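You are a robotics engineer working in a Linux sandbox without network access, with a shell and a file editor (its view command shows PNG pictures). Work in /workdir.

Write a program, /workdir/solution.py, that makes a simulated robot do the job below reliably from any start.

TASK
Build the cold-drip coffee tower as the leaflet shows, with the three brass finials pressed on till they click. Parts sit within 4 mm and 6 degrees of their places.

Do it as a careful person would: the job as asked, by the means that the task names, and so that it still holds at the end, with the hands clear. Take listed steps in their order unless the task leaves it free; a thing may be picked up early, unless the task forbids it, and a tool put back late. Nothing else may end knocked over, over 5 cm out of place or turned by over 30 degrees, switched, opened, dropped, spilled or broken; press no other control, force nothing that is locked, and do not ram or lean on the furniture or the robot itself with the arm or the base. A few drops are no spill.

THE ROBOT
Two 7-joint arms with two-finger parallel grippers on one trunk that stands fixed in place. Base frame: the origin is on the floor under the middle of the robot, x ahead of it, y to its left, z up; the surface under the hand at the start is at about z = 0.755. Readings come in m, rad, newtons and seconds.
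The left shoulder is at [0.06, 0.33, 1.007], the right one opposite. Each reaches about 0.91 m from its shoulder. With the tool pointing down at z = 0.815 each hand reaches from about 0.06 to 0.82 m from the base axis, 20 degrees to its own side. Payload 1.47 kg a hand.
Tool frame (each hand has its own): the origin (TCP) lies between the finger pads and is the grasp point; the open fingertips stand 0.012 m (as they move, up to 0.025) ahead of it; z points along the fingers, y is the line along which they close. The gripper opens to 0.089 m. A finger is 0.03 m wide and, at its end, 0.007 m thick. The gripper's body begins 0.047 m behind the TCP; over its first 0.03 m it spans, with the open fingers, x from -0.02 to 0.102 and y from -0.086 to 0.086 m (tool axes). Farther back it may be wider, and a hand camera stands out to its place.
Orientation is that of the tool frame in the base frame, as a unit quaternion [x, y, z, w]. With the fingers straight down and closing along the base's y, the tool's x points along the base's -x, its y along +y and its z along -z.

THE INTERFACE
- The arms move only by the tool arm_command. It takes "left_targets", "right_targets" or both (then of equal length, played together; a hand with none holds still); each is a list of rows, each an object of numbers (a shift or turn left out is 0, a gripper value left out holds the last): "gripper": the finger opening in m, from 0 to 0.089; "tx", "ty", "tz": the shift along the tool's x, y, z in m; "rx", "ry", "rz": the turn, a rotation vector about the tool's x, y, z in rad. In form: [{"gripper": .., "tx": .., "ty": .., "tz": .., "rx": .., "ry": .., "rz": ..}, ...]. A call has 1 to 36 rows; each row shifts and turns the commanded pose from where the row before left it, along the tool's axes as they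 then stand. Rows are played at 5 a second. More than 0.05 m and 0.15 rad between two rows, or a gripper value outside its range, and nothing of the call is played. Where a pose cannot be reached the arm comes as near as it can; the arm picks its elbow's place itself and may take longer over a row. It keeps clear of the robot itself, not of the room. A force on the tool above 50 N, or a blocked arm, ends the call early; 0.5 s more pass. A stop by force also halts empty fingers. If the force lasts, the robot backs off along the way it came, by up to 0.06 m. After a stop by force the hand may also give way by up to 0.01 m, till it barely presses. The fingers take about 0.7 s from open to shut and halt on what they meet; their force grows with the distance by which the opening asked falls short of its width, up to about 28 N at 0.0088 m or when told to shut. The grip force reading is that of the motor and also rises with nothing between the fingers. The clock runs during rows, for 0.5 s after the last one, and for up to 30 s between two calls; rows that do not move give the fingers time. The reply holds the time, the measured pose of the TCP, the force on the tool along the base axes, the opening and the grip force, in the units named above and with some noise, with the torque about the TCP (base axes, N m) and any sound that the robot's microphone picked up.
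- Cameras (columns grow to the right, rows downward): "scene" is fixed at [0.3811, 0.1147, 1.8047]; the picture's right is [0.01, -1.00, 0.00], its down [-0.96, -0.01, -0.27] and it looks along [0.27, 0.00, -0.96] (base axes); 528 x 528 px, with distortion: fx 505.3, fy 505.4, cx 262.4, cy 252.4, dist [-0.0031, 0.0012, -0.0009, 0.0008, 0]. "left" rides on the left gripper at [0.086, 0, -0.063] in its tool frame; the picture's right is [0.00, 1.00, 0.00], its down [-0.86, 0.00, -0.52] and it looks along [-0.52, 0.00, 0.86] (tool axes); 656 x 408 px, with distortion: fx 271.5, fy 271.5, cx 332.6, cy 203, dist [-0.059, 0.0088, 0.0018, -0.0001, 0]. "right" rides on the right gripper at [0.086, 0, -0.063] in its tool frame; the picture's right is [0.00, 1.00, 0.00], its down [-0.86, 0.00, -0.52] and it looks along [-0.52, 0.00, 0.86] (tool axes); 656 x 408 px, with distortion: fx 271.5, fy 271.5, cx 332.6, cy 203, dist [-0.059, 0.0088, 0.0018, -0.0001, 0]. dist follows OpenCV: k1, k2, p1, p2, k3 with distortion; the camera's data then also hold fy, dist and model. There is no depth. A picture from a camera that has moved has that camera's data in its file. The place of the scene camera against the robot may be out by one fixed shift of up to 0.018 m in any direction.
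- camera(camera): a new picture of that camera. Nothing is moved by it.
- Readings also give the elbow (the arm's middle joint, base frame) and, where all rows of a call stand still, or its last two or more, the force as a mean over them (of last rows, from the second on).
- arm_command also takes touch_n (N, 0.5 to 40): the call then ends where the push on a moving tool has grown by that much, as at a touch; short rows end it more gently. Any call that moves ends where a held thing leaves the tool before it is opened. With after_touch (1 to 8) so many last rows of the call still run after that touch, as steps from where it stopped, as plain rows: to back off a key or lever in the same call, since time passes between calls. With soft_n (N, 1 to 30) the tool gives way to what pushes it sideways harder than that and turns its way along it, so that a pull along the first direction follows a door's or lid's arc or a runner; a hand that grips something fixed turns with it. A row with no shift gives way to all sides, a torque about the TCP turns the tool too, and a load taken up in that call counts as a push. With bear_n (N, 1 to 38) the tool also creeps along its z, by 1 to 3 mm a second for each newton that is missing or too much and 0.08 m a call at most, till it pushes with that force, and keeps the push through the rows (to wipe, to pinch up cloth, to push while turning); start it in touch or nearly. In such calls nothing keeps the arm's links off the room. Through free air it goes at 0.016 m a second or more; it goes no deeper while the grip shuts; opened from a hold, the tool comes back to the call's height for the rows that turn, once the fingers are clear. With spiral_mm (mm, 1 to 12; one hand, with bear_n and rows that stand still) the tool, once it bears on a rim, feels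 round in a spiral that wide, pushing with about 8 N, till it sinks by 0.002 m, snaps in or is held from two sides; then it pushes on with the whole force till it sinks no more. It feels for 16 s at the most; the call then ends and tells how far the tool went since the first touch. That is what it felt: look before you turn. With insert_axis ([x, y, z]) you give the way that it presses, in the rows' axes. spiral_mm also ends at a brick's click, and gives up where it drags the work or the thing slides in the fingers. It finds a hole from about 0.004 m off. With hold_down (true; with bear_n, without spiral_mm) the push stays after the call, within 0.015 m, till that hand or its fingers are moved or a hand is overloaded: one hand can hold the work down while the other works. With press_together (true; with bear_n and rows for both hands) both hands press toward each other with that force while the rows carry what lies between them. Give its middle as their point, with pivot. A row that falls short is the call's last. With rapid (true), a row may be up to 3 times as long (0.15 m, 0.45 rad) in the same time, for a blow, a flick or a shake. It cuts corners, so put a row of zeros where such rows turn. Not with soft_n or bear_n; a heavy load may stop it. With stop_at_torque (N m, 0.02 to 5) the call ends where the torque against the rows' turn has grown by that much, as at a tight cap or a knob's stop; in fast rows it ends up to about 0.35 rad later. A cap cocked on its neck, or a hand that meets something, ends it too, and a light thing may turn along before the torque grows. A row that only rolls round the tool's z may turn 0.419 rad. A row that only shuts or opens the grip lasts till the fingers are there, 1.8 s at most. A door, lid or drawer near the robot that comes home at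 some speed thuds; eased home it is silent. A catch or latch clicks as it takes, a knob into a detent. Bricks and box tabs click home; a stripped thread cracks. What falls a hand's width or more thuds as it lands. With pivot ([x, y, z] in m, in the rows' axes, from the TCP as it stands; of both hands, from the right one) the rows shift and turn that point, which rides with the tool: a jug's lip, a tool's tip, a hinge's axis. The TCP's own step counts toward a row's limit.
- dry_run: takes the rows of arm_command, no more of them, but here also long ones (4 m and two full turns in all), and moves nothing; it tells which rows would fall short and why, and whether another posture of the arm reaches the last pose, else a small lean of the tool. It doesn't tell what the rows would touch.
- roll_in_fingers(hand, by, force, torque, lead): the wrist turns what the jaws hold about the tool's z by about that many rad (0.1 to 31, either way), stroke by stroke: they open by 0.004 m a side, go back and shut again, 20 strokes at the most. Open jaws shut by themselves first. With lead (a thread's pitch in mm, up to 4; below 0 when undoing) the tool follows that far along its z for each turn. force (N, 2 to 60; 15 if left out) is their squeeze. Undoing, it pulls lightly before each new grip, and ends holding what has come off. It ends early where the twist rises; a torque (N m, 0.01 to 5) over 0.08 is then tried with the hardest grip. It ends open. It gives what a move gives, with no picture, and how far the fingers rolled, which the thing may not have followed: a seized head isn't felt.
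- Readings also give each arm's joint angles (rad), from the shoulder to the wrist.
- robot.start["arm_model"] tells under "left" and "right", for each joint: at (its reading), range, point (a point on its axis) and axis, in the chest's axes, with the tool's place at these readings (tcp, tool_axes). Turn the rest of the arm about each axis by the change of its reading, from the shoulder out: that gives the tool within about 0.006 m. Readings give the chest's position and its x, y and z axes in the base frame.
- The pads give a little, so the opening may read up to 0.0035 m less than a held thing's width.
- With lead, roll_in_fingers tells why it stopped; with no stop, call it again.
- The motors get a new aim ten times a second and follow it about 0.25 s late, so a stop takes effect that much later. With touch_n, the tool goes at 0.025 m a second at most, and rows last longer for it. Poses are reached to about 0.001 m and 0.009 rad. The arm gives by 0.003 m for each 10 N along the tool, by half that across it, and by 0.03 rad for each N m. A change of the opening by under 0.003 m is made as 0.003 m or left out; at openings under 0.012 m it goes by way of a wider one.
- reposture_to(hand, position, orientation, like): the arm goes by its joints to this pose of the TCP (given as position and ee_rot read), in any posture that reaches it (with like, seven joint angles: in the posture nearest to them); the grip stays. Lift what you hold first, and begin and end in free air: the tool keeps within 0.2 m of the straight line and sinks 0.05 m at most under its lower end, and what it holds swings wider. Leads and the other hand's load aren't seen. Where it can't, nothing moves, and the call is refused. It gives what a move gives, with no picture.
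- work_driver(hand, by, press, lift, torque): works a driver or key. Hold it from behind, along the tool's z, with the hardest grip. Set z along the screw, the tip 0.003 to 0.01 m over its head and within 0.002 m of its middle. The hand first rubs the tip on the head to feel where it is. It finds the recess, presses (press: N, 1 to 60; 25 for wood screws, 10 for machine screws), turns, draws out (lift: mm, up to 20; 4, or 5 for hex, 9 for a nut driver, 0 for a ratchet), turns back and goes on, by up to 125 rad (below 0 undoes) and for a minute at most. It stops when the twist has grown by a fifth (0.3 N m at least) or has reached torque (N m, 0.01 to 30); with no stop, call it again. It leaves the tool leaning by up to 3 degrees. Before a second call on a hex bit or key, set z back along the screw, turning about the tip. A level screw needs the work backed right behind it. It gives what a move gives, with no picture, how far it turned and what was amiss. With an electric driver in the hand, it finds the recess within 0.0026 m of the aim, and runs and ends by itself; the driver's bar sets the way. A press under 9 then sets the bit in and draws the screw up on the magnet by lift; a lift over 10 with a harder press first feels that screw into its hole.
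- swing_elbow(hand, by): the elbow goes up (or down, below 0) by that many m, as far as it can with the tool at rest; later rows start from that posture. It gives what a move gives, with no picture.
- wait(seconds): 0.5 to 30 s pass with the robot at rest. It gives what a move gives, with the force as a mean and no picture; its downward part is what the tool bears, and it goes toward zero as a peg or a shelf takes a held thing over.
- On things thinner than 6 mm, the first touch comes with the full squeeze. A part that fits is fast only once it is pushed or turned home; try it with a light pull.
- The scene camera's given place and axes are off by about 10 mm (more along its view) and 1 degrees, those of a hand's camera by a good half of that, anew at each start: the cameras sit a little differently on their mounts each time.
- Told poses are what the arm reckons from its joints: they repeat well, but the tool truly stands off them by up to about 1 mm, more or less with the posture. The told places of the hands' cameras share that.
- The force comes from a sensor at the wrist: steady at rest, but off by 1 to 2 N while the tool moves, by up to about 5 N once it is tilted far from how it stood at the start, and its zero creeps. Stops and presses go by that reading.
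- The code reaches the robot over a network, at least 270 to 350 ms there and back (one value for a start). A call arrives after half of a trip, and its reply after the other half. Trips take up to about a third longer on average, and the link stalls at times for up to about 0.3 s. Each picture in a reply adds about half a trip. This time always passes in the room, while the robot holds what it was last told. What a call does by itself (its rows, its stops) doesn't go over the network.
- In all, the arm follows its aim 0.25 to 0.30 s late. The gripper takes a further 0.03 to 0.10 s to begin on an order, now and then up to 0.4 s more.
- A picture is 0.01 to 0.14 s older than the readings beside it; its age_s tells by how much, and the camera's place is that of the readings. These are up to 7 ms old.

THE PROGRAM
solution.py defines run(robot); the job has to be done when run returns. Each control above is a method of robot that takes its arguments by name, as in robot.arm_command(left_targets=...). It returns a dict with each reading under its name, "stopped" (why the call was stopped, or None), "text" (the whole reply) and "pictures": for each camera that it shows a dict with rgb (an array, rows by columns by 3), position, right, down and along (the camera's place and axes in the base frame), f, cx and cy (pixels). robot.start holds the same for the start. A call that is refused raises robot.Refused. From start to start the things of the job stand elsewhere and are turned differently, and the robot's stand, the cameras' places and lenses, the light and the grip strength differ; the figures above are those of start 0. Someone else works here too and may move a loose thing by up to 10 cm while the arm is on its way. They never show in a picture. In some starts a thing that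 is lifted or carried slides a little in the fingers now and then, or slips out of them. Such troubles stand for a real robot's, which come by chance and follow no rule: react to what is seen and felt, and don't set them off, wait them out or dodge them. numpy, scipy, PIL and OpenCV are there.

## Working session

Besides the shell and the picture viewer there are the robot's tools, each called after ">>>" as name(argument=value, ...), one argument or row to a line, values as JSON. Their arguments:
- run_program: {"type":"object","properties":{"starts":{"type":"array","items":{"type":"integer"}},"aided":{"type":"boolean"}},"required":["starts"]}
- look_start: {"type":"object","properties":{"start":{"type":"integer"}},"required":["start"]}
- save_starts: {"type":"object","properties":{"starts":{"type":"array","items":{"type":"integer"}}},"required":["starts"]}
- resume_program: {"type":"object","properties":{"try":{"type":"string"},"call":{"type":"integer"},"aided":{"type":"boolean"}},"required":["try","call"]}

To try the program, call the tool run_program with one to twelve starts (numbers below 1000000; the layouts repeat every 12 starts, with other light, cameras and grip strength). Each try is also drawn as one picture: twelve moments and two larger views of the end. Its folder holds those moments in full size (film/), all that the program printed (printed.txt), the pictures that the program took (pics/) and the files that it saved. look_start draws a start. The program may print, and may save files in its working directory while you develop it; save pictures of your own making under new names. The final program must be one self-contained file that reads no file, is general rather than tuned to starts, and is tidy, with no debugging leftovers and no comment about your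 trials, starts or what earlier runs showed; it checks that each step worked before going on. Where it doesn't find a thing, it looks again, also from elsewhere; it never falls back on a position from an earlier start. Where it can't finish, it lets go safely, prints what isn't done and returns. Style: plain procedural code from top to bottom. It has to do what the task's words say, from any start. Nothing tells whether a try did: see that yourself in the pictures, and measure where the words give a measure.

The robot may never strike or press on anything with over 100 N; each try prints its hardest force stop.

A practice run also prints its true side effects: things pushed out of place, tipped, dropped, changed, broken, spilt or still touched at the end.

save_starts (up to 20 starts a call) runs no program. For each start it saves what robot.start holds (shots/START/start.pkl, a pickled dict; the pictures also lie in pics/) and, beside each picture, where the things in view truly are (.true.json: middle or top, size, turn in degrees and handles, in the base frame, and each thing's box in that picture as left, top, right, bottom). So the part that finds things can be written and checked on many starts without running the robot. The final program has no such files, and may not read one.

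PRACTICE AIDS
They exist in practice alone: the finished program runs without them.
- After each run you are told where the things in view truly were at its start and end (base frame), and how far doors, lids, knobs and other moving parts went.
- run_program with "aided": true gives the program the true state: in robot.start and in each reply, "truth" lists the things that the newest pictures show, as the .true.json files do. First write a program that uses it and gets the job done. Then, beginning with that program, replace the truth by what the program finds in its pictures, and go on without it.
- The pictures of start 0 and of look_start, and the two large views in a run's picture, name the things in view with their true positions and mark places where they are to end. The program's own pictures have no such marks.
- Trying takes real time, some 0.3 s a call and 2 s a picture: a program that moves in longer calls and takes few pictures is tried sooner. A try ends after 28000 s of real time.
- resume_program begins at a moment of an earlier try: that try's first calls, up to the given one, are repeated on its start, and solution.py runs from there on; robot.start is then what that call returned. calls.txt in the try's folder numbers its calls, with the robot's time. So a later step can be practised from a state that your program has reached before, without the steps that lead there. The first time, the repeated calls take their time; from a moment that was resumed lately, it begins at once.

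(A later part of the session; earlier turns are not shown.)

```bash
cd /workdir; ls; ls src; wc -l src/*.py; cat src/a_geometry.py
```

```text
dev
pics
runs
shots
solution.py
src
start0
v
a_geometry.py
b_motion.py
c_vision.py
d_find.py
  199 src/a_geometry.py
  212 src/b_motion.py
  203 src/c_vision.py
  178 src/d_find.py
  792 total
"""Builds the cold-drip coffee tower with two arms and their hand cameras."""
import math

import cv2
import numpy as np
from scipy.spatial import cKDTree
from scipy.spatial.transform import Rotation

MM = 0.001
DEG = math.pi / 180
UP = np.array([0.0, 0.0, 1.0])
HANDS = ("left", "right")
SHOULDER = {"left": np.array([0.06, 0.33, 1.007]), "right": np.array([0.06, -0.33, 1.007])}
TABLE = 0.755
TRAY_FLOOR = 0.760
PIN_CIRCLE = 65
THIRDS = (0, 120 * DEG, 240 * DEG)


# ---------------------------------------------------------------- poses

def pose(place=(0, 0, 0), turn=(0, 0, 0)):
    """A 4 x 4 pose from a place and a rotation vector."""
    T = np.eye(4)
    T[:3, :3] = cv2.Rodrigues(np.array(turn, float))[0]
    T[:3, 3] = place
    return T


def inverse(T):
    return np.linalg.inv(T)


def apply(T, points):
    return np.asarray(points) @ T[:3, :3].T + T[:3, 3]


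def shifted(T, by):
    moved = T.copy()
    moved[:3, 3] += by
    return moved


def turn_between(A, B):
    """The rotation vector, in the axes of A, that turns A into B."""
    return Rotation.from_matrix(A[:3, :3].T @ B[:3, :3]).as_rotvec()


def blend(A, B, share):
    T = A @ pose(turn=share * turn_between(A, B))
    T[:3, 3] = A[:3, 3] + share * (B[:3, 3] - A[:3, 3])
    return T


def tool_pose(stance):
    """A stance is x, y, z, heading and tilt: the fingers point down and lean to the heading, the camera's side."""
    return pose(stance[:3], stance[3] * UP) @ pose(turn=(math.pi, 0, 0)) @ pose(turn=(0, stance[4], 0))


def raised(stance, by):
    return stance + np.array([0, 0, by, 0, 0])


def unit(v):
    return v / np.maximum(np.linalg.norm(v, axis=-1, keepdims=True), 1e-12)


def level(angle):
    return np.array([math.cos(angle), math.sin(angle), 0.0])


def azimuth(v):
    return math.atan2(v[1], v[0])


def wrap(angle):
    return (angle + math.pi) % (2 * math.pi) - math.pi


# ---------------------------------------------------------------- shapes, in mm from the middle of the foot

def lathe(*profile, at=(0, 0)):
    """A turned solid; its (radius, height) profile runs outwards at the foot and inwards at the top."""
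    return np.array([*at, 0.0]) * MM, np.array(profile, float) * MM


def box(xs, ys, zs, frame=np.eye(4)):
    low, high = np.sort(np.array([xs, ys, zs], float).T, axis=0) * MM
    return frame @ pose((low + high) / 2), (high - low) / 2


def post(length):
    return [lathe((0, 0), (11, 0), (11, length - 2), (10.5, length), (4, length), (4, length + 20), (2.6, length + 24), (0, length + 24))]


PINS = [PIN_CIRCLE * level(a)[:2] for a in THIRDS]
HUB = lathe((18, 0), (29.2, 0), (29.2, 10), (18, 10), (18, 0))
SHAPES = {
    "base": {"lathes": [lathe((0, 0), (88, 0), (88, 4), (86.5, 5), (86.5, 20), (84, 24), (33.2, 24), (33.2, 29), (30, 29), (30, 24), (0, 24))]
             + [lathe((4, 24), (4, 36), (2.6, 40), (0, 40), at=pin) for pin in PINS]},
    "carafe": {"lathes": [lathe((0, 0), (27, 0), (28, 4), (28, 58), (22.5, 72), (23.5, 83), (21, 83))]},
    "dark post": {"lathes": post(100)},
    "pale post": {"lathes": post(92)},
    "hub": {"lathes": [HUB]},
    "bracket": {"lathes": [HUB]
                + [lathe((4.7, 0), (12.5, 0), (12.5, 10), (4.7, 10), (4.7, 0), at=pin) for pin in PINS],
                "boxes": [box((27, 58), (-10, 10), (0, 10), pose(turn=a * UP)) for a in THIRDS]},
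    "chamber": {"lathes": [lathe((0, 0), (16.7, 0), (16.7, 12), (25, 12), (26, 15), (26, 68), (23, 68))]},
    "filter": {"lathes": [lathe((0, 0), (22, 0), (22, 3), (2, 3), (2, 54), (6.3, 54), (6.3, 66), (0, 66))]},
    "finial": {"lathes": [lathe((0, 0), (9.5, 0), (9.5, 16.5), (8.8, 20.1), (6.7, 23.2), (3.6, 25.3), (0, 26))]},
    "nozzle": {"lathes": [lathe((0, 0), (2.7, 0), (2.7, 12), (16.7, 12), (16.7, 22), (20.5, 22), (20.5, 25), (13.2, 25),
                                (13.2, 41), (9, 41), (9, 27), (0, 27))]},
    "reservoir": {"lathes": [lathe((0, 0), (8, 0), (8, 14), (13, 14), (28, 23), (28, 86), (25, 86))]},
    "lid": {"lathes": [lathe((0, 0), (24, 0), (24, 6), (28.5, 6), (28.5, 12), (8, 12), (8, 25), (6, 27), (0, 27))]},
    "holder": {"lathes": [lathe((21, 0), (21, 28), (18, 28), (18, 0))]},
    "peg": {"lathes": [lathe((4, 0), (4, 14), (0, 14))]},
    "collar": {"lathes": [lathe((13, 0), (13, 14), (9, 14), (9, 0))]},
    "tray": {"boxes": [box((122 * side, 125 * side), (-140, 140), (0, 10)) for side in (-1, 1)]
             + [box((-115, 115), (147 * side, 150 * side), (0, 10)) for side in (-1, 1)]},
    "leaflet": {"boxes": [box((0, 3), (-210, 210), (0, 297), pose(turn=(0, 30 * DEG, 0)))]},
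}


def fingertip(opening):
    """How far the fingertips stand ahead of the tool's origin."""
    return 0.0245 - 2.7 * (opening - 0.021) ** 2


def hand_boxes(opening):
    """The hand as boxes in the tool frame, the fingers first."""
    gap, tip = opening / 2 / MM, fingertip(opening) / MM
    boxes = []
    for xs, ys, zs in (((-15.5, 15.5), (gap, gap + 6.5), (tip - 40, tip)),
                       ((-7, 7), (gap, gap + 13), (tip - 40, tip - 17)),
                       ((-19, 19), (gap, gap + 16), (tip - 62, tip - 38)),
                       ((-12, 12), (gap, gap + 29), (tip - 62, tip - 47)),
                       ((-12, 12), (gap, gap + 42), (-100, tip - 57))):
        boxes += [box(xs, side * np.array(ys), zs) for side in (-1, 1)]
    return boxes + [box((-33, 33), (-53, 53), (-100, -47)), box((-40, 40), (-55, 55), (-190, -100)),
                    box((-50, 50), (-50, 50), (-300, -190)), box((66, 112), (-20, 20), (-102, -56)),
                    box((30, 80), (-8, 8), (-130, -80))]


def surface_points(shape, spacing):
    """Points all over a shape."""
    points = []
    for centre, profile in shape.get("lathes", ()):
        for a, b in zip(profile, profile[1:]):
            for r, z in np.linspace(a, b, 2 + int(np.linalg.norm(b - a) / spacing)):
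                angles = np.linspace(0, 2 * math.pi, 4 + int(2 * math.pi * r / spacing), endpoint=False)
                points.append(centre + np.c_[r * np.cos(angles), r * np.sin(angles), np.full(len(angles), z)])
    for frame, half in shape.get("boxes", ()):
        axes = [np.linspace(-h, h, 2 + int(2 * h / spacing)) for h in half]
        points.append(apply(frame, np.stack(np.meshgrid(*axes), -1).reshape(-1, 3)))
    return np.vstack(points)


for name, outline in SHAPES.items():
    outline["points"] = surface_points(outline, 0.012 if name in ("leaflet", "base", "tray") else 0.005)
    outline["height"] = outline["points"][:, 2].max()
    outline["radius"] = np.linalg.norm(outline["points"][:, :2], axis=1).max()
    outline["middle"] = outline["height"] / 2 * UP
    inner = outline["points"] if name in ("bracket", "hub") else outline["middle"] + 0.8 * (outline["points"] - outline["middle"])
    outline["probes"] = np.random.default_rng(0).choice(inner, 30)
    outline["reach"] = np.linalg.norm(outline["points"] - outline["middle"], axis=1).max()


def points_of(thing):
    return apply(thing["pose"], SHAPES[thing["kind"]]["points"])


def box_distance(boxes, points):
    """The least distance from any of the points to any of the boxes; below zero inside."""
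    least = 1.0
    for frame, half in boxes if len(points) else ():
        beyond = np.abs((points - frame[:3, 3]) @ frame[:3, :3]) - half
        distance = np.linalg.norm(np.maximum(beyond, 0), axis=1) + np.minimum(beyond.max(axis=1), 0)
        least = min(least, distance.min())
    return least


def arm_posture(hand, tool):
    """Stretch (1 is straight), wrist joints 5 to 7, wrist and elbow with the elbow up."""
    axis = tool[:3, 2]
    flange = tool[:3, 3] - 0.247 * axis - SHOULDER[hand]
    out = level(azimuth(flange))
    offset = unit(out + 0.3 * UP - (out + 0.3 * UP) @ axis * axis)
    for _ in range(8):
        wrist = flange - 0.076 * offset
        span, out = np.linalg.norm(wrist), level(azimuth(wrist))
        slope = math.asin(wrist[2] / span) - math.acos(np.clip((span ** 2 + 0.0347) / (0.7024 * span), -1, 1))
        forearm = out * math.cos(slope - 0.2225) + UP * math.sin(slope - 0.2225)
        bend = math.atan2(forearm @ offset, forearm @ axis)
        offset = unit(offset + 2 * (forearm - forearm @ axis * axis))
    elbow = wrist - 0.3512 * (out * math.cos(slope) + UP * math.sin(slope))
    hinge = np.cross(offset, axis)
    roll = math.acos(np.clip(hinge @ np.cross(UP, out), -1, 1))
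    spin = math.atan2(offset @ tool[:3, 1], offset @ tool[:3, 0])
    return span / 0.6489, roll, bend, spin, wrist + SHOULDER[hand], elbow + SHOULDER[hand]
```

```bash
cd /workdir; cat src/b_motion.py
```

```text
# ---------------------------------------------------------------- moving

RIG = {}
THINGS = []
PARK = {"left": np.array([0.45, 0.45, 1.05, 0, 25 * DEG]), "right": np.array([0.45, -0.45, 1.05, 0, 25 * DEG])}
PARK_JOINTS = [-0.33, -0.55, 0, 2.45, 0.17, 0.83, -0.45]
STILL = {"tz": 0.0}
DEAD_BAND = np.diag([0.0005] * 3 + [0.004] * 3) ** 2


def reading(hand, name):
    return RIG["now"][hand + "_" + name]


def tool(hand):
    return pose(reading(hand, "position"), Rotation.from_quat(reading(hand, "ee_rot")).as_rotvec())


def stance_of(T):
    return np.array([*T[:3, 3], wrap(azimuth(T[:3, 1]) + math.pi / 2), math.atan2(T[2, 0], -T[2, 2])])


def along(stances, step, swing):
    """The stances on the way through the given ones, at most a step and a swing apart."""
    way = []
    for a, b in zip(stances, stances[1:]):
        count = math.ceil(max(np.linalg.norm((b - a)[:3]) / step, np.linalg.norm((b - a)[3:]) / swing, 1e-6))
        way += list(np.linspace(a, b, count + 1)[1:])
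    return way


def play(hand, rows, **options):
    """Plays rows; tells whether they ran to their end."""
    for first in range(0, len(rows), 36):
        RIG["now"] = RIG["robot"].arm_command(**{hand + "_targets": rows[first:first + 36]}, **options)
        if RIG["now"]["stopped"]:
            return False
    return True


def track_aim(hand, aim, finished):
    """Rows add to the commanded pose, which readings show only within a dead band: a Kalman filter follows it."""
    reached, moved = tool(hand), aim[:3, 3] - RIG[hand]["aim"][:3, 3]
    off = np.r_[reached[:3, 3] - aim[:3, 3], aim[:3, :3] @ turn_between(aim, reached)]
    lever = np.eye(6)
    lever[:3, 3:] = np.cross(np.eye(3), -moved)
    drift = 0.0002 + 0.001 * np.linalg.norm(moved) + (0 if finished else 0.0005)
    doubt = lever @ RIG[hand]["doubt"] @ lever.T + np.diag([drift] * 3 + [0.0005] * 3) ** 2
    if np.linalg.norm(off[:3]) > 0.006 or np.linalg.norm(off[3:]) > 0.04:
        doubt = doubt + 400 * DEAD_BAND
    gain = doubt @ np.linalg.inv(doubt + DEAD_BAND)
    change = gain @ off
    RIG[hand]["aim"] = shifted(aim @ pose(turn=aim[:3, :3].T @ change[3:]), change[:3])
    RIG[hand]["doubt"] = doubt - gain @ doubt


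def glide(hand, stances, step=0.035, settle=2, opening=None, pressing=False, **options):
    """Moves through the stances in straight lines; tells whether nothing stopped it."""
    aim, rows = RIG[hand]["aim"], []
    corners = [stance_of(aim), *stances]
    for stance in along(corners, step, 0.13):
        goal = tool_pose(stance)
        change = [*(inverse(aim) @ goal)[:3, 3], *turn_between(aim, goal)]
        rows.append(dict(zip(("tx", "ty", "tz", "rx", "ry", "rz"), map(float, change))))
        aim = goal
    if opening is not None:
        rows[0]["gripper"] = float(opening)
    finished = play(hand, rows + [STILL] * settle, **options)
    if not finished:
        way = np.array([corners[0], *along(corners, 0.0003, 0.003)])
        aim = tool_pose(way[np.linalg.norm((way - stance_of(tool(hand))) * (1, 1, 1, 0.1, 0.1), axis=1).argmin()])
    if pressing and finished:
        RIG[hand]["aim"] = aim
    else:
        track_aim(hand, aim, finished)
    return finished


def set_fingers(hand, opening):
    play(hand, [{"gripper": float(np.clip(opening, 0, 0.089))}, STILL])


def reposture(hand):
    """Takes the parked stance with the elbow up and the wrist straight."""
    place = tool_pose(PARK[hand])
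    RIG["now"] = RIG["robot"].reposture_to(hand=hand, position=place[:3, 3].tolist(), like=PARK_JOINTS,
                                           orientation=Rotation.from_matrix(place[:3, :3]).as_quat().tolist())
    RIG[hand].update(aim=tool(hand), doubt=DEAD_BAND)


# ---------------------------------------------------------------- planning

def obstacles(*without):
    return np.vstack([points_of(thing) for thing in THINGS if not any(thing is other for other in without)])


def strain(hand, stance):
    """How awkward a stance is for the arm: 0 is easy, above 1 it is out of the question."""
    stretch, roll, bend, spin = arm_posture(hand, tool_pose(stance))[:4]
    return max(0, (stretch - 0.88) / 0.095, (roll - 0.9) / 0.7, (0.65 - bend) / 0.4, (abs(spin) - 1.7) / 0.9)


def room(hand, stance, boxes, points):
    """The least distance of hand and forearm from the points."""
    T = tool_pose(stance)
    near = apply(inverse(T), points)
    near = near[(np.abs(near[:, :2] - (0.03, 0)) < 0.13).all(axis=1) & (near[:, 2] < 0.07)]
    wrist, elbow = arm_posture(hand, T)[4:]
    share = np.clip((points - wrist) @ (elbow - wrist) / 0.123, 0, 1)
    forearm = np.linalg.norm(points - wrist - share[:, None] * (elbow - wrist), axis=1).min(initial=1) - 0.075
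    return min(box_distance(boxes, near), forearm, 0.04)


def route(hand, goal, opening, load=None):
    """Stances that lead to the goal on a low, clear way; the load is the thing in the hand."""
    start, boxes, points = stance_of(RIG[hand]["aim"]), hand_boxes(opening), obstacles(load)
    tree = cKDTree(points)
    carried = apply(load["grip"], SHAPES[load["kind"]]["points"]) if load else np.zeros((1, 3))

    def margin(stance):
        gap = tree.query(apply(tool_pose(stance), carried), distance_upper_bound=0.04)[0].min()
        return min(gap, room(hand, stance, boxes, points))

    ends = [(stance, margin(stance), strain(hand, stance)) for stance in (start, goal)]
    ways = [[goal]]
    for height in np.arange(min(start[2], goal[2]), max(start[2], goal[2], 1.0) + 0.2, 0.025):
        first, last = (raised(stance, max(0, height - stance[2])) for stance in (start, goal))
        ways.append([first, last, goal])
        for back, upright in ((0.0, 0.4), (0.1, 1), (0.1, 0.4), (0.18, 0.4)):
            middle = (first + last) / 2 * (1, 1, 1, 1, upright) - (back, 0, 0, 0, 0)
            ways.append([first, middle, last, goal])
    best = (math.inf, None)
    for length, way in sorted(((len(along([start, *way], 0.01, 0.04)), way) for way in ways), key=lambda pair: pair[0]):
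        cost = length * 0.01
        for stance in along([start, *way], 0.02, 0.12):
            if cost >= best[0]:
                break
            wanted = min(0.025, *(gap + 0.15 * np.linalg.norm((stance - end)[:2]) for end, gap, _ in ends))
            allowed = max(0.9, *(awkward for _, _, awkward in ends))
            cost = max(cost, length * 0.01 + 150 * (wanted - 0.002 - margin(stance)) + 5 * max(0, strain(hand, stance) - allowed),
                       length * 0.01 + 5 * (strain(hand, stance) - allowed))
        if cost < best[0]:
            best = (cost, way)
    return best[1]


def travel(hand, goal, opening=None, load=None):
    width = max(reading(hand, "width"), opening or 0)
    return glide(hand, route(hand, goal, width, load), opening=opening, settle=3)


def park(hand):
    travel(hand, PARK[hand])
    if np.abs(np.subtract(reading(hand, "joint angles"), PARK_JOINTS)).max() > 0.45:
        reposture(hand)


# Width where the fingers take a part, lowest height for a fingertip, and the middle of the contact; in mm.
GRIPS = {"carafe": (56, 26, 43), "dark post": (22, 68, 86), "pale post": (22, 60, 78), "bracket": (20, 1.5, 10),
         "chamber": (52, 30, 48), "filter": (12.6, 50, 60), "finial": (19, 3, 11), "nozzle": (26.4, 27, 35),
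         "reservoir": (56, 38, 56), "lid": (16, 14, 21)}


def grasp(kind, place, heading, tilt):
    """The stance that takes an upright part whose foot is at the place; a bracket is taken by the arm behind its hub."""
    width, floor, middle = np.array(GRIPS[kind]) * MM
    rise = middle - floor
    ahead = (min(rise / math.tan(max(tilt, 1e-6)), 0.031 / math.cos(tilt) - rise * math.tan(tilt)) - rise * math.tan(tilt)) / 2
    corner = place + floor * UP - level(heading) * (ahead + (0.0426 if kind == "bracket" else 0))
    axes = tool_pose([0, 0, 0, heading, tilt])[:3, :3]
    return np.array([*(corner + axes @ (0.0155, 0, -fingertip(width))), heading, tilt])


def best_grasp(hand, kind, at, tilt, lift, spare, points):
    """The cost and stance of the best way to hold a part at a pose, coming down from lift above it."""
    boxes = hand_boxes(GRIPS[kind][0] * MM + 2 * spare)
    points = points[(points[:, 2] > at[2, 3] + (GRIPS[kind][1] - 1) * MM) & (np.abs(points - at[:3, 3]) < 0.4).all(axis=1)]
    out = azimuth(at[:3, 3] - SHOULDER[hand])
    if kind == "bracket":
        headings = [wrap(azimuth(at[:3, 0]) + third + math.pi) for third in THIRDS]
    else:
        headings = np.clip(out + np.arange(-120, 121, 10) * DEG, -165 * DEG, 165 * DEG)
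    choices = []
    for heading in headings:
        stance = grasp(kind, at[:3, 3], heading, tilt)
        awkward = max(strain(hand, stance), strain(hand, raised(stance, lift)))
        choices.append((awkward ** 2 + 20 * max(0, awkward - 1) + 0.1 * (heading - out) ** 2, stance))
    best = (math.inf, None)
    for cost, stance in sorted(choices, key=lambda pair: pair[0]):
        if cost < best[0]:
            gap = min(room(hand, raised(stance, up), boxes, points) for up in (0, 0.02, 0.045, max(lift, 0.07)))
            cost += (max(0, 0.018 - gap) / 0.012) ** 2 + 3000 * max(0, 0.002 - gap)
            best = min(best, (cost, stance), key=lambda pair: pair[0])
    return best


def plan_transfer(part, seat, lift):
    """The hand, and its stances at the part and at the seat."""
    kind, points, best = part["kind"], obstacles(part), (math.inf,)
    for hand in HANDS:
        for tilt in np.arange(24 if kind == "bracket" else 0, 61, 6) * DEG:
            cost = 0.8 * (tilt - 15 * DEG) ** 2 + (0 if (hand == "left") == (part["pose"][1, 3] > seat[1, 3]) else 0.5)
            if cost >= best[0]:
                continue
            placing, place = best_grasp(hand, kind, seat, tilt, lift, 0.004, points)
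            if cost + placing >= best[0]:
                continue
            picking, pick = best_grasp(hand, kind, part["pose"], tilt, 0.07, 0.009, points)
            best = min(best, (cost + placing + picking, hand, pick, place), key=lambda plan: plan[0])
    return best
```

```bash
cd /workdir; cat src/c_vision.py src/d_find.py
```

```text
# ---------------------------------------------------------------- outlines of shapes

def spacing_at(size):
    return min(max(size / 9, 0.0015), 0.004)


def prepare(shape):
    """Adds a shape's bands (strips of turned surface) and its rims and edges, as points with the two faces that meet there."""
    bands, creases = [], []
    for centre, profile in shape.get("lathes", ()):
        normals = unit(np.diff(profile, axis=0)) @ np.array([[0, -1], [1, 0]])
        bands += [np.r_[centre[:2], a, b, normal] for a, b, normal in zip(profile, profile[1:], normals)]
        for (r, z), before, after in zip(profile[1:], normals, [*normals[1:], (-1, 0)]):
            count = int(2 * math.pi * r / spacing_at(r))
            creases += [[centre + r * out + z * UP, np.cross(UP, out) * spacing_at(r),
                         before[0] * out + before[1] * UP, after[0] * out + after[1] * UP]
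                        for out in map(level, np.linspace(0, 2 * math.pi, count, endpoint=False))]
    for frame, half in shape.get("boxes", ()):
        for axis in range(3):
            run, one, other = np.roll(frame[:3, :3].T, -axis, axis=0)
            (length, wide, deep), spacing = np.roll(half, -axis), spacing_at(half.max())
            creases += [[frame[:3, 3] + s * run + u * wide * one + v * deep * other, run * spacing, u * one, v * other]
                        for u in (-1, 1) for v in (-1, 1) for s in np.arange(spacing / 2 - length, length, spacing)]
    shape.update(bands=np.array(bands).reshape(-1, 8), creases=np.array(creases))


for outline in SHAPES.values():
    prepare(outline)


def hidden(shape, eye, points):
    """Which of the points the shape hides from the eye; all in the shape's frame."""
    rays, start = unit(eye - points), 0.0012
    blocked = np.zeros(len(points), bool)
    if len(shape.get("bands", ())):
        cx, cy, r0, z0, r1, z1, nr, nz = shape["bands"].T
        x, y, z = points[:, :1] - cx, points[:, 1:2] - cy, points[:, 2:]
        u, v, w = rays.T[:, :, None]
        gap = nr * r0 + nz * (z0 - z)
        a = nr ** 2 * (u * u + v * v) - (nz * w) ** 2
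        b = nr ** 2 * (x * u + y * v) + gap * nz * w
        square = b * b - a * (nr ** 2 * (x * x + y * y) - gap ** 2) + 1e-16
        t = (np.sqrt(np.maximum(square, 0)) * np.array([1, -1])[:, None, None] - b) / np.where(a == 0, 1e-12, a)
        r, h = np.hypot(x + t * u, y + t * v) - r0, z + t * w - z0
        share = (r * (r1 - r0) + h * (z1 - z0)) / ((r1 - r0) ** 2 + (z1 - z0) ** 2)
        blocked |= ((t > start) & (share >= 0) & (share <= 1) & (np.abs(r * nr + h * nz) < 1e-5)).any(axis=(0, 2))
    if len(shape.get("boxes", ())):
        frames, half = (np.array(column) for column in zip(*shape["boxes"]))
        local, slope = (points - frames[:, None, :3, 3]) @ frames[:, :3, :3], rays @ frames[:, :3, :3] + 1e-12
        enter, leave = (side * half[:, None] / np.abs(slope) - local / slope for side in (-1, 1))
        blocked |= (np.maximum(enter.max(axis=2), start) < leave.min(axis=2)).any(axis=0)
    return blocked


def contour(shape, eye):
    """Points and tangents of the lines that a shape shows to the eye; all in the shape's frame."""
    points, tangents, one, other = shape["creases"].transpose(1, 0, 2)
    front, back = (((eye - points) * face).sum(axis=1) > 0 for face in (one, other))
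    shown = (front != back) | (front & ((one * other).sum(axis=1) < 0.7))
    points, tangents = [points[shown]], [tangents[shown]]
    for cx, cy, r0, z0, r1, z1, nr, nz in shape["bands"][shape["bands"][:, 6] > 0.1]:
        centre = np.array([cx, cy, 0])
        grazing = (r0 - nz * (eye[2] - z0) / nr) / max(math.hypot(eye[0] - cx, eye[1] - cy), 1e-6)
        for side in (-1, 1) if abs(grazing) < 1 else ():
            out = level(azimuth(eye - centre) + side * math.acos(grazing))
            count = max(1, round(math.hypot(r1 - r0, z1 - z0) / spacing_at(r0)))
            step = ((r1 - r0) * out + (z1 - z0) * UP) / count
            points.append(centre + r0 * out + z0 * UP + (np.arange(count)[:, None] + 0.5) * step)
            tangents.append(np.tile(step, (count, 1)))
    points, tangents = np.vstack(points), np.vstack(tangents)
    shown = ~hidden(shape, eye, points)
    return points[shown], tangents[shown]


# ---------------------------------------------------------------- pictures

BINS = 12


def make_view(hand, picture, at, opening):
    """A picture without distortion, with its edges: their strength and doubled angle as one complex number."""
    K = np.array([[picture["f"], 0, picture["cx"]], [0, picture["fy"], picture["cy"]], [0, 0, 1]])
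    maps = cv2.initUndistortRectifyMap(K, np.array(picture["dist"], float), None, K, picture["rgb"].shape[1::-1], cv2.CV_32FC1)
    rgb = cv2.remap(picture["rgb"], *maps, cv2.INTER_CUBIC, borderMode=cv2.BORDER_REPLICATE)
    return {"hand": hand, "tool": at, "fingers": {"boxes": hand_boxes(opening)[:10]}, "K": K, "rgb": rgb, **edges_of(rgb)}


def edges_of(rgb):
    smooth = cv2.GaussianBlur(rgb.astype(np.float32), (0, 0), 0.6)
    slope = (cv2.Scharr(smooth, -1, 1, 0) + 1j * cv2.Scharr(smooth, -1, 0, 1)) / 32
    edges = (slope ** 2).sum(axis=2).astype(np.complex64)
    faint = 1.5 + 0.02 * cv2.GaussianBlur(smooth.mean(axis=2), (0, 0), 3)
    size = np.sqrt(np.abs(edges))
    ridge = np.maximum(size - cv2.GaussianBlur(size, (0, 0), 2), 0)
    strength = ridge ** 2 / (ridge ** 2 + faint ** 2 / 2)
    echoes = []
    for angle in np.arange(BINS) * 2 * math.pi / BINS:
        echo = strength * np.maximum(np.cos(np.angle(edges) - np.float32(angle)), 0) ** 4
        echoes.append(255 * cv2.GaussianBlur(cv2.dilate(echo, np.ones((3, 3))), (0, 0), 0.8))
    red, green, blue = np.log(smooth + 8).transpose(2, 0, 1)
    return {"edges": np.dstack([edges.real, edges.imag]), "faint": faint, "echoes": np.array(echoes, np.uint8),
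            "tones": np.dstack([red - blue, 2 * green - red - blue])}


def camera(view):
    return view["tool"] @ RIG[view["hand"]]["mount"]


def pixels_of(view, points):
    """The pixels of points that are given in the camera's frame."""
    return points[..., :2] / np.maximum(points[..., 2:], 0.001) * view["K"].diagonal()[:2] + view["K"][:2, 2]


def in_frame(view, pixels):
    return ((pixels > 4) & (pixels < np.array(view["rgb"].shape[1::-1]) - 5)).all(axis=-1)


def unblocked(view, points, others):
    """Which of the points, in the base frame, neither the fingers nor the other things hide."""
    eye, back = camera(view)[:3, 3], inverse(view["tool"])
    free = ~hidden(view["fingers"], apply(back, eye), apply(back, points))
    rays = unit(points - eye)
    for other in others:
        shape = SHAPES[other["kind"]]
        middle = apply(other["pose"], shape["middle"]) - eye
        near = free & ((rays @ middle) ** 2 > middle @ middle - shape["reach"] ** 2)
        if near.any():
            back = inverse(other["pose"])
            free[near] = ~hidden(shape, apply(back, eye), apply(back, points[near]))
    return free


def sight(view, thing, others):
    """The visible outline of a thing: points in its frame, their pixels, the normals there and the lengths in pixels."""
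    T = inverse(camera(view)) @ thing["pose"]
    points, tangents = thing.get("wires") or contour(SHAPES[thing["kind"]], inverse(T)[:3, 3])
    pixels = pixels_of(view, apply(T, points))
    shown = in_frame(view, pixels)
    if "wires" not in thing and shown.any():
        shown[shown] = unblocked(view, apply(thing["pose"], points[shown]), [other for other in others if other is not thing])
    run = pixels_of(view, apply(T, (points + tangents)[shown])) - pixels[shown]
    return points[shown], pixels[shown], unit(run)[:, ::-1] * (1, -1), np.linalg.norm(run, axis=1)


def nearest_edges(view, pixels, normals, span):
    """How far along its normal the likeliest edge lies from each pixel, and how sure it is."""
    steps = np.arange(-span - 1, span + 1.1, 0.5)
    lines = (pixels[:, None] + steps[:, None] * normals[:, None]).astype(np.float32)
    edges = cv2.remap(view["edges"], lines, None, cv2.INTER_CUBIC, borderMode=cv2.BORDER_REPLICATE)
    doubled = (normals[:, :1] + 1j * normals[:, 1:]) ** 2
    size = np.sqrt(np.maximum(edges[..., 0] * doubled.real + edges[..., 1] * doubled.imag, 0))
    before, peak, after = size[:, :-2], size[:, 1:-1], size[:, 2:]
    faint = view["faint"][pixels[:, 1].astype(int), pixels[:, 0].astype(int), None]
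    sure = peak ** 2 / (peak ** 2 + (2 * faint) ** 2) * (peak > before) * (peak >= after)
    best = np.arange(len(pixels)), (sure * peak ** 0.5 * np.exp(-1.5 * (steps[1:-1] / span) ** 2)).argmax(axis=1)
    between = (after - before)[best] / np.maximum((2 * peak - before - after)[best], 1e-6) / 4
    return steps[1:-1][best[1]] + np.clip(between, -0.25, 0.25), sure[best]


def give(shifts, turns=(0, 0, 0), heading=0, pivot=(0, 0, 0)):
    """How far a pose may be off: in mm, and in degrees about a pivot, in level axes with x along the heading."""
    axes = pose(turn=heading * UP)[:3, :3]
    turning = axes * np.multiply(turns, DEG)
    return np.block([[axes * np.multiply(shifts, MM), np.cross(pivot, turning.T).T], [np.zeros((3, 3)), turning]])


def fit(sightings, loose, spans, mount_give=np.zeros((6, 6))):
    """Moves things and camera mounts till the outlines lie on the edges of the pictures.

    A sighting is a view, a thing and the things that may hide it; loose lists pairs of a thing and its give.
    """
    slots = {id(thing): 12 + 6 * k for k, (thing, _) in enumerate(loose)}
    gives = np.zeros((12 + 6 * len(loose),) * 2)
    for k, block in enumerate([mount_give, mount_give] + [block for _, block in loose]):
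        gives[6 * k:6 * k + 6, 6 * k:6 * k + 6] = block
    total = np.zeros(len(gives))
    for span in spans:
        stiffness, pull = np.eye(len(gives)), -total
        for view, thing, others in sightings:
            points, pixels, normals, lengths = sight(view, thing, others)
            if len(points) < 6:
                continue
            miss, sure = nearest_edges(view, pixels, normals, span)
            eye, arms = camera(view), points @ thing["pose"][:3, :3].T
            seen = apply(inverse(eye) @ thing["pose"], points)
            rate = normals * view["K"].diagonal()[:2] / seen[:, 2:]
            rate = np.c_[rate, -(rate * seen[:, :2]).sum(axis=1) / seen[:, 2]]
            rows, first = np.zeros((len(points), len(gives))), 6 * HANDS.index(view["hand"])
            rows[:, first:first + 6] = -np.c_[rate, np.cross(seen, rate)]
            if id(thing) in slots:
                rate = rate @ eye[:3, :3].T
                rows[:, slots[id(thing)]:slots[id(thing)] + 6] = np.c_[rate, np.cross(arms, rate)]
            rows = rows @ gives
            weight = sure * np.minimum(lengths, 3) / (8 + lengths.sum() / 50) / (1 + (2.5 * miss / span) ** 2) ** 2 * 4
            stiffness, pull = stiffness + rows.T * weight @ rows, pull + rows.T @ (weight * miss)
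        step = np.linalg.solve(stiffness, pull)
        total, twists = total + step, (gives @ step).reshape(-1, 2, 3)
        for hand, twist in zip(HANDS, twists):
            RIG[hand]["mount"] = RIG[hand]["mount"] @ pose(*twist)
        for (thing, _), (shift, turn) in zip(loose, twists[2:]):
            thing["pose"] = shifted(thing["pose"] @ pose(turn=turn @ thing["pose"][:3, :3]), shift)


# ---------------------------------------------------------------- finding things

# Lowest and highest warmth, log(r / b), and yellowness, log(g * g / r / b).
WOOD, BRASS, WHITE = ((0.25, -0.14), (1.1, 0.1)), ((0.4, 0.24), (3, 2)), ((-0.06, -0.09), (0.45, 0.13))
COLOURS = {"base": WOOD, "bracket": WOOD, "hub": WOOD, "lid": WOOD, "dark post": WOOD, "finial": BRASS, "nozzle": BRASS,
           "filter": WHITE, "chamber": WHITE, "holder": WHITE, "leaflet": WHITE, "tray": WHITE, "pale post": ((0.5, 0.1), (1.2, 0.33)),
           "carafe": ((0.4, -0.25), (3, 0.35)), "reservoir": ((-1, -0.12), (0.06, 0.15))}
# The tilts, in degrees, at which a part comes to rest on its side or its head.
FALLEN = {"carafe": (90, 100), "dark post": (90,), "pale post": (90,), "chamber": (90, 180), "filter": (104,),
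          "finial": (90,), "nozzle": (41, 66, 114, 180), "reservoir": (49, 90, 180), "lid": (148,)}
CLUTTER = 0.25


def grid(step, *reaches):
    """Shifts along x, y and z within the reaches; in mm."""
    axes = [np.arange(-int(reach / step), int(reach / step) + 1) * step * MM for reach in reaches]
    return np.stack(np.meshgrid(*axes), axis=-1).reshape(-1, 3)


def spots(view, thing, points, shifts):
    """Rows and columns of a thing's points for each shift of it, and which of them are in the picture."""
    eye = camera(view)
    seen = apply(inverse(eye) @ thing["pose"], points).astype(np.float32) + (shifts @ eye[:3, :3]).astype(np.float32)[:, None]
    column, row = (pixels_of(view, seen) + 0.5).astype(np.int32).transpose(2, 0, 1)
    inside = (row >= 0) & (row < view["faint"].shape[0]) & (column >= 0) & (column < view["faint"].shape[1])
    return row * inside, column * inside, inside


def outline_match(views, thing, others, shifts=np.zeros((1, 3)), most=1000):
    """For each shift of a thing: how many pixels of its outline lie on edges, and how many are in view."""
    matched, shown = np.zeros(len(shifts)), np.full(len(shifts), 1e-6)
    for view in views:
        points, _, normals, lengths = sight(view, thing, others)
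        every = 1 + len(points) // most
        rows, columns, inside = spots(view, thing, points[::every], shifts)
        bins = np.rint(np.arctan2(normals[::every, 1], normals[::every, 0]) * BINS / math.pi).astype(int) % BINS
        matched += (view["echoes"][bins, rows, columns] * inside) @ lengths[::every] * every / 255
        shown += inside @ lengths[::every] * every
    return matched, shown


def colour_match(views, thing, shifts=np.zeros((1, 3))):
    """For each shift of a thing: the share of it that has its colour in the pictures."""
    low, high = COLOURS[thing["kind"]]
    matched, shown = np.zeros(len(shifts)), np.full(len(shifts), 1e-6)
    for view in views:
        rows, columns, inside = spots(view, thing, SHAPES[thing["kind"]]["probes"], shifts)
        tones = view["tones"][rows, columns]
        matched += (((tones > low) & (tones < high)).all(axis=2) & inside).sum(axis=1)
        shown += inside.sum(axis=1)
    return matched / shown


def middle_of(thing):
    return apply(thing["pose"], SHAPES[thing["kind"]]["middle"])


def showing(views, thing):
    return [view for view in views if in_frame(view, pixels_of(view, apply(inverse(camera(view)), middle_of(thing))))]


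def resting(kind, over, tilt=0.0, yaw=0.0):
    """A thing with its middle over a point of its support."""
    T = pose(turn=yaw * UP) @ pose(turn=(0, tilt, 0))
    T[:3, 3] = over - apply(T, SHAPES[kind]["middle"]) * (1, 1, 0) - apply(T, SHAPES[kind]["points"])[:, 2].min() * UP
    return {"kind": kind, "pose": T}


def rests(kind, fallen):
    """The tilts and yaws in which to look for a thing."""
    if fallen:
        count = max(12, int(SHAPES[kind]["reach"] / 0.0012))
        return [(tilt * DEG, yaw) for tilt in FALLEN.get(kind, ())
                for yaw in np.linspace(0, 2 * math.pi, 1 if tilt == 180 else count, endpoint=False)]
    return [(0, yaw * DEG) for yaw in (range(-9, 10, 3) if kind in ("leaflet", "tray") else (0,))]


def guesses(kind, views, centre, reaches, fallen):
    """Coarse poses in which a thing fits the pictures, the best first."""
    shifts, found = grid(4, 24, 24, 0), []
    for tile in centre * (1, 1, 0) + grid(50, *reaches, 0) + (TABLE + TRAY_FLOOR) / 2 * UP:
        near = showing(views, resting(kind, tile))
        if len(near) < min(2, len(views)) or colour_match(near, resting(kind, tile, fallen * 90 * DEG), shifts).max() < 0.2:
            continue
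        for tilt, yaw in rests(kind, fallen):
            thing = resting(kind, tile, tilt, yaw)
            colour = colour_match(near, thing, shifts)
            wanted = shifts[colour > 0.3]
            if len(wanted):
                matched, shown = outline_match(near, thing, (), wanted, 50)
                merit = (matched - CLUTTER * shown) / np.sqrt(shown) * np.minimum(colour[colour > 0.3], 0.7)
                for _ in range(2):
                    found.append((merit.max(), {"kind": kind, "pose": shifted(thing["pose"], wanted[merit.argmax()])}))
                    merit[np.linalg.norm(wanted - wanted[merit.argmax()], axis=1) < 0.018] = -math.inf
    return [thing for merit, thing in sorted(found, key=lambda pair: -pair[0]) if merit > 0]


def tilt_of(thing):
    return math.acos(min(1, max(-1, thing["pose"][2, 2])))


def home_in(thing, views, others, reach, turns=(0,), rise=0):
    """Moves a thing to where it fits best, within a reach and a rise in mm and some turns about the vertical."""
    shifts, best = grid(max(1, reach / 12), reach, reach, 0), (-math.inf,)
    shifts = np.vstack([shifts + up * MM * UP for up in {-rise, 0, rise}])
    for turn in turns:
        about = middle_of(thing)
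        turned = {"kind": thing["kind"], "pose": pose(about, turn * DEG * UP) @ shifted(thing["pose"], -about)}
        matched, shown = outline_match(views, turned, [other for other in others if other is not thing], shifts, 150)
        merit = matched - CLUTTER * shown
        best = max(best, (merit.max(), shifted(turned["pose"], shifts[merit.argmax()])), key=lambda pair: pair[0])
    thing["pose"] = best[1]


def agreement(thing, views, others):
    """From 0 to 1: how well a thing, as it stands, agrees with the pictures."""
    matched, shown = outline_match(views, thing, others)
    return float(matched[0] / (shown[0] + 40) * min(1, 0.3 + colour_match(showing(views, thing), thing)[0]))


def candidates(kind, views, centre, reaches, fallen, others, count):
    """The best few poses of a thing, each fitted and judged."""
    found = []
    for thing in guesses("hub" if kind == "bracket" else kind, views, centre, reaches, fallen):
        thing["kind"] = kind
        if len(found) == count:
            break
        if all(np.linalg.norm(middle_of(thing) - middle_of(other)) > 0.012
               or thing["pose"][:3, 2] @ other["pose"][:3, 2] < 0.9 for other in found):
            near, lean = showing(views, thing), 5 if fallen else 0
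            turns = range(0, 120, 4) if kind in ("base", "bracket") else (-4, 0, 4) if fallen else (0,)
            home_in(thing, near, others, 4, turns, 2.5)
            fit([(view, thing, others) for view in near], [(thing, give((3, 3, 2), (lean, lean, 5)))], (3, 2, 2))
            thing["agreement"] = agreement(thing, views, others)
            found.append(thing)
    return found


# The outline of an open finger in the tool frame: straight pieces, in mm.
FINGER = (((15.5, 51.6, -2), (15.5, 51.5, 9)), ((15.5, 50.3, 9.9), (15.5, 47, 9.7)),
          ((11, 44.5, 10.6), (-11, 44.5, 10.6)), ((-14.7, 44.5, 6), (-14.8, 44.5, -22)))
MOUNT_GIVE = give((5, 5, 8), (0.4, 0.4, 0.3))


def sight_fingers(views):
    """Sets a camera's mount by the open fingers, which alone stay dark in all its views; returns that sighting."""
    rgb = np.max([view["rgb"] for view in views], axis=0)
    view = {**views[0], "tool": np.eye(4), "rgb": rgb, **edges_of(rgb)}
    pieces = [np.linspace(*(np.array(piece) * (1, side, 1) * MM), 12) for piece in FINGER for side in (-1, 1)]
    fingers = {"pose": np.eye(4), "wires": (np.vstack(pieces), np.vstack([np.gradient(piece, axis=0) for piece in pieces]))}
    mount = RIG[view["hand"]]["mount"]
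    shifts = grid(1, 18, 18, 28) @ mount[:3, :3].T
    matched, shown = outline_match([view], fingers, (), shifts, 50)
    RIG[view["hand"]]["mount"] = shifted(mount, -shifts[(matched - CLUTTER * shown).argmax()])
    fit([(view, fingers, ())] * 3, [], (5, 4, 3, 3, 2, 2), MOUNT_GIVE)
    return view, fingers, ()


def collides(thing, others):
    """Whether a thing would stand in one of the others."""
    tree = cKDTree(apply(thing["pose"], SHAPES[thing["kind"]]["probes"]))
    return any(np.linalg.norm(middle_of(thing) - middle_of(other)) < min(SHAPES[t["kind"]]["radius"] for t in (thing, other)) * 0.5 + 0.01
               or tree.query(points_of(other))[0].min() < 0.002 for other in others
               if "tray" not in (thing["kind"], other["kind"]) or thing["kind"] == other["kind"])


def recognise(views, wanted, centre, reaches, fallen):
    """Adds to THINGS those of the wanted kinds that the views show; returns the kinds that are still missing."""
    found, missing = [], list(wanted)
    for kind in dict.fromkeys(wanted):
        found += candidates(kind, views, centre, reaches, fallen, THINGS, wanted.count(kind) + 3)
    for thing in sorted(found, key=lambda thing: -thing["agreement"]):
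        if thing["kind"] in missing and thing["agreement"] > 0.4 and not collides(thing, THINGS):
            missing.remove(thing["kind"])
            THINGS.append(thing)
    return missing
```

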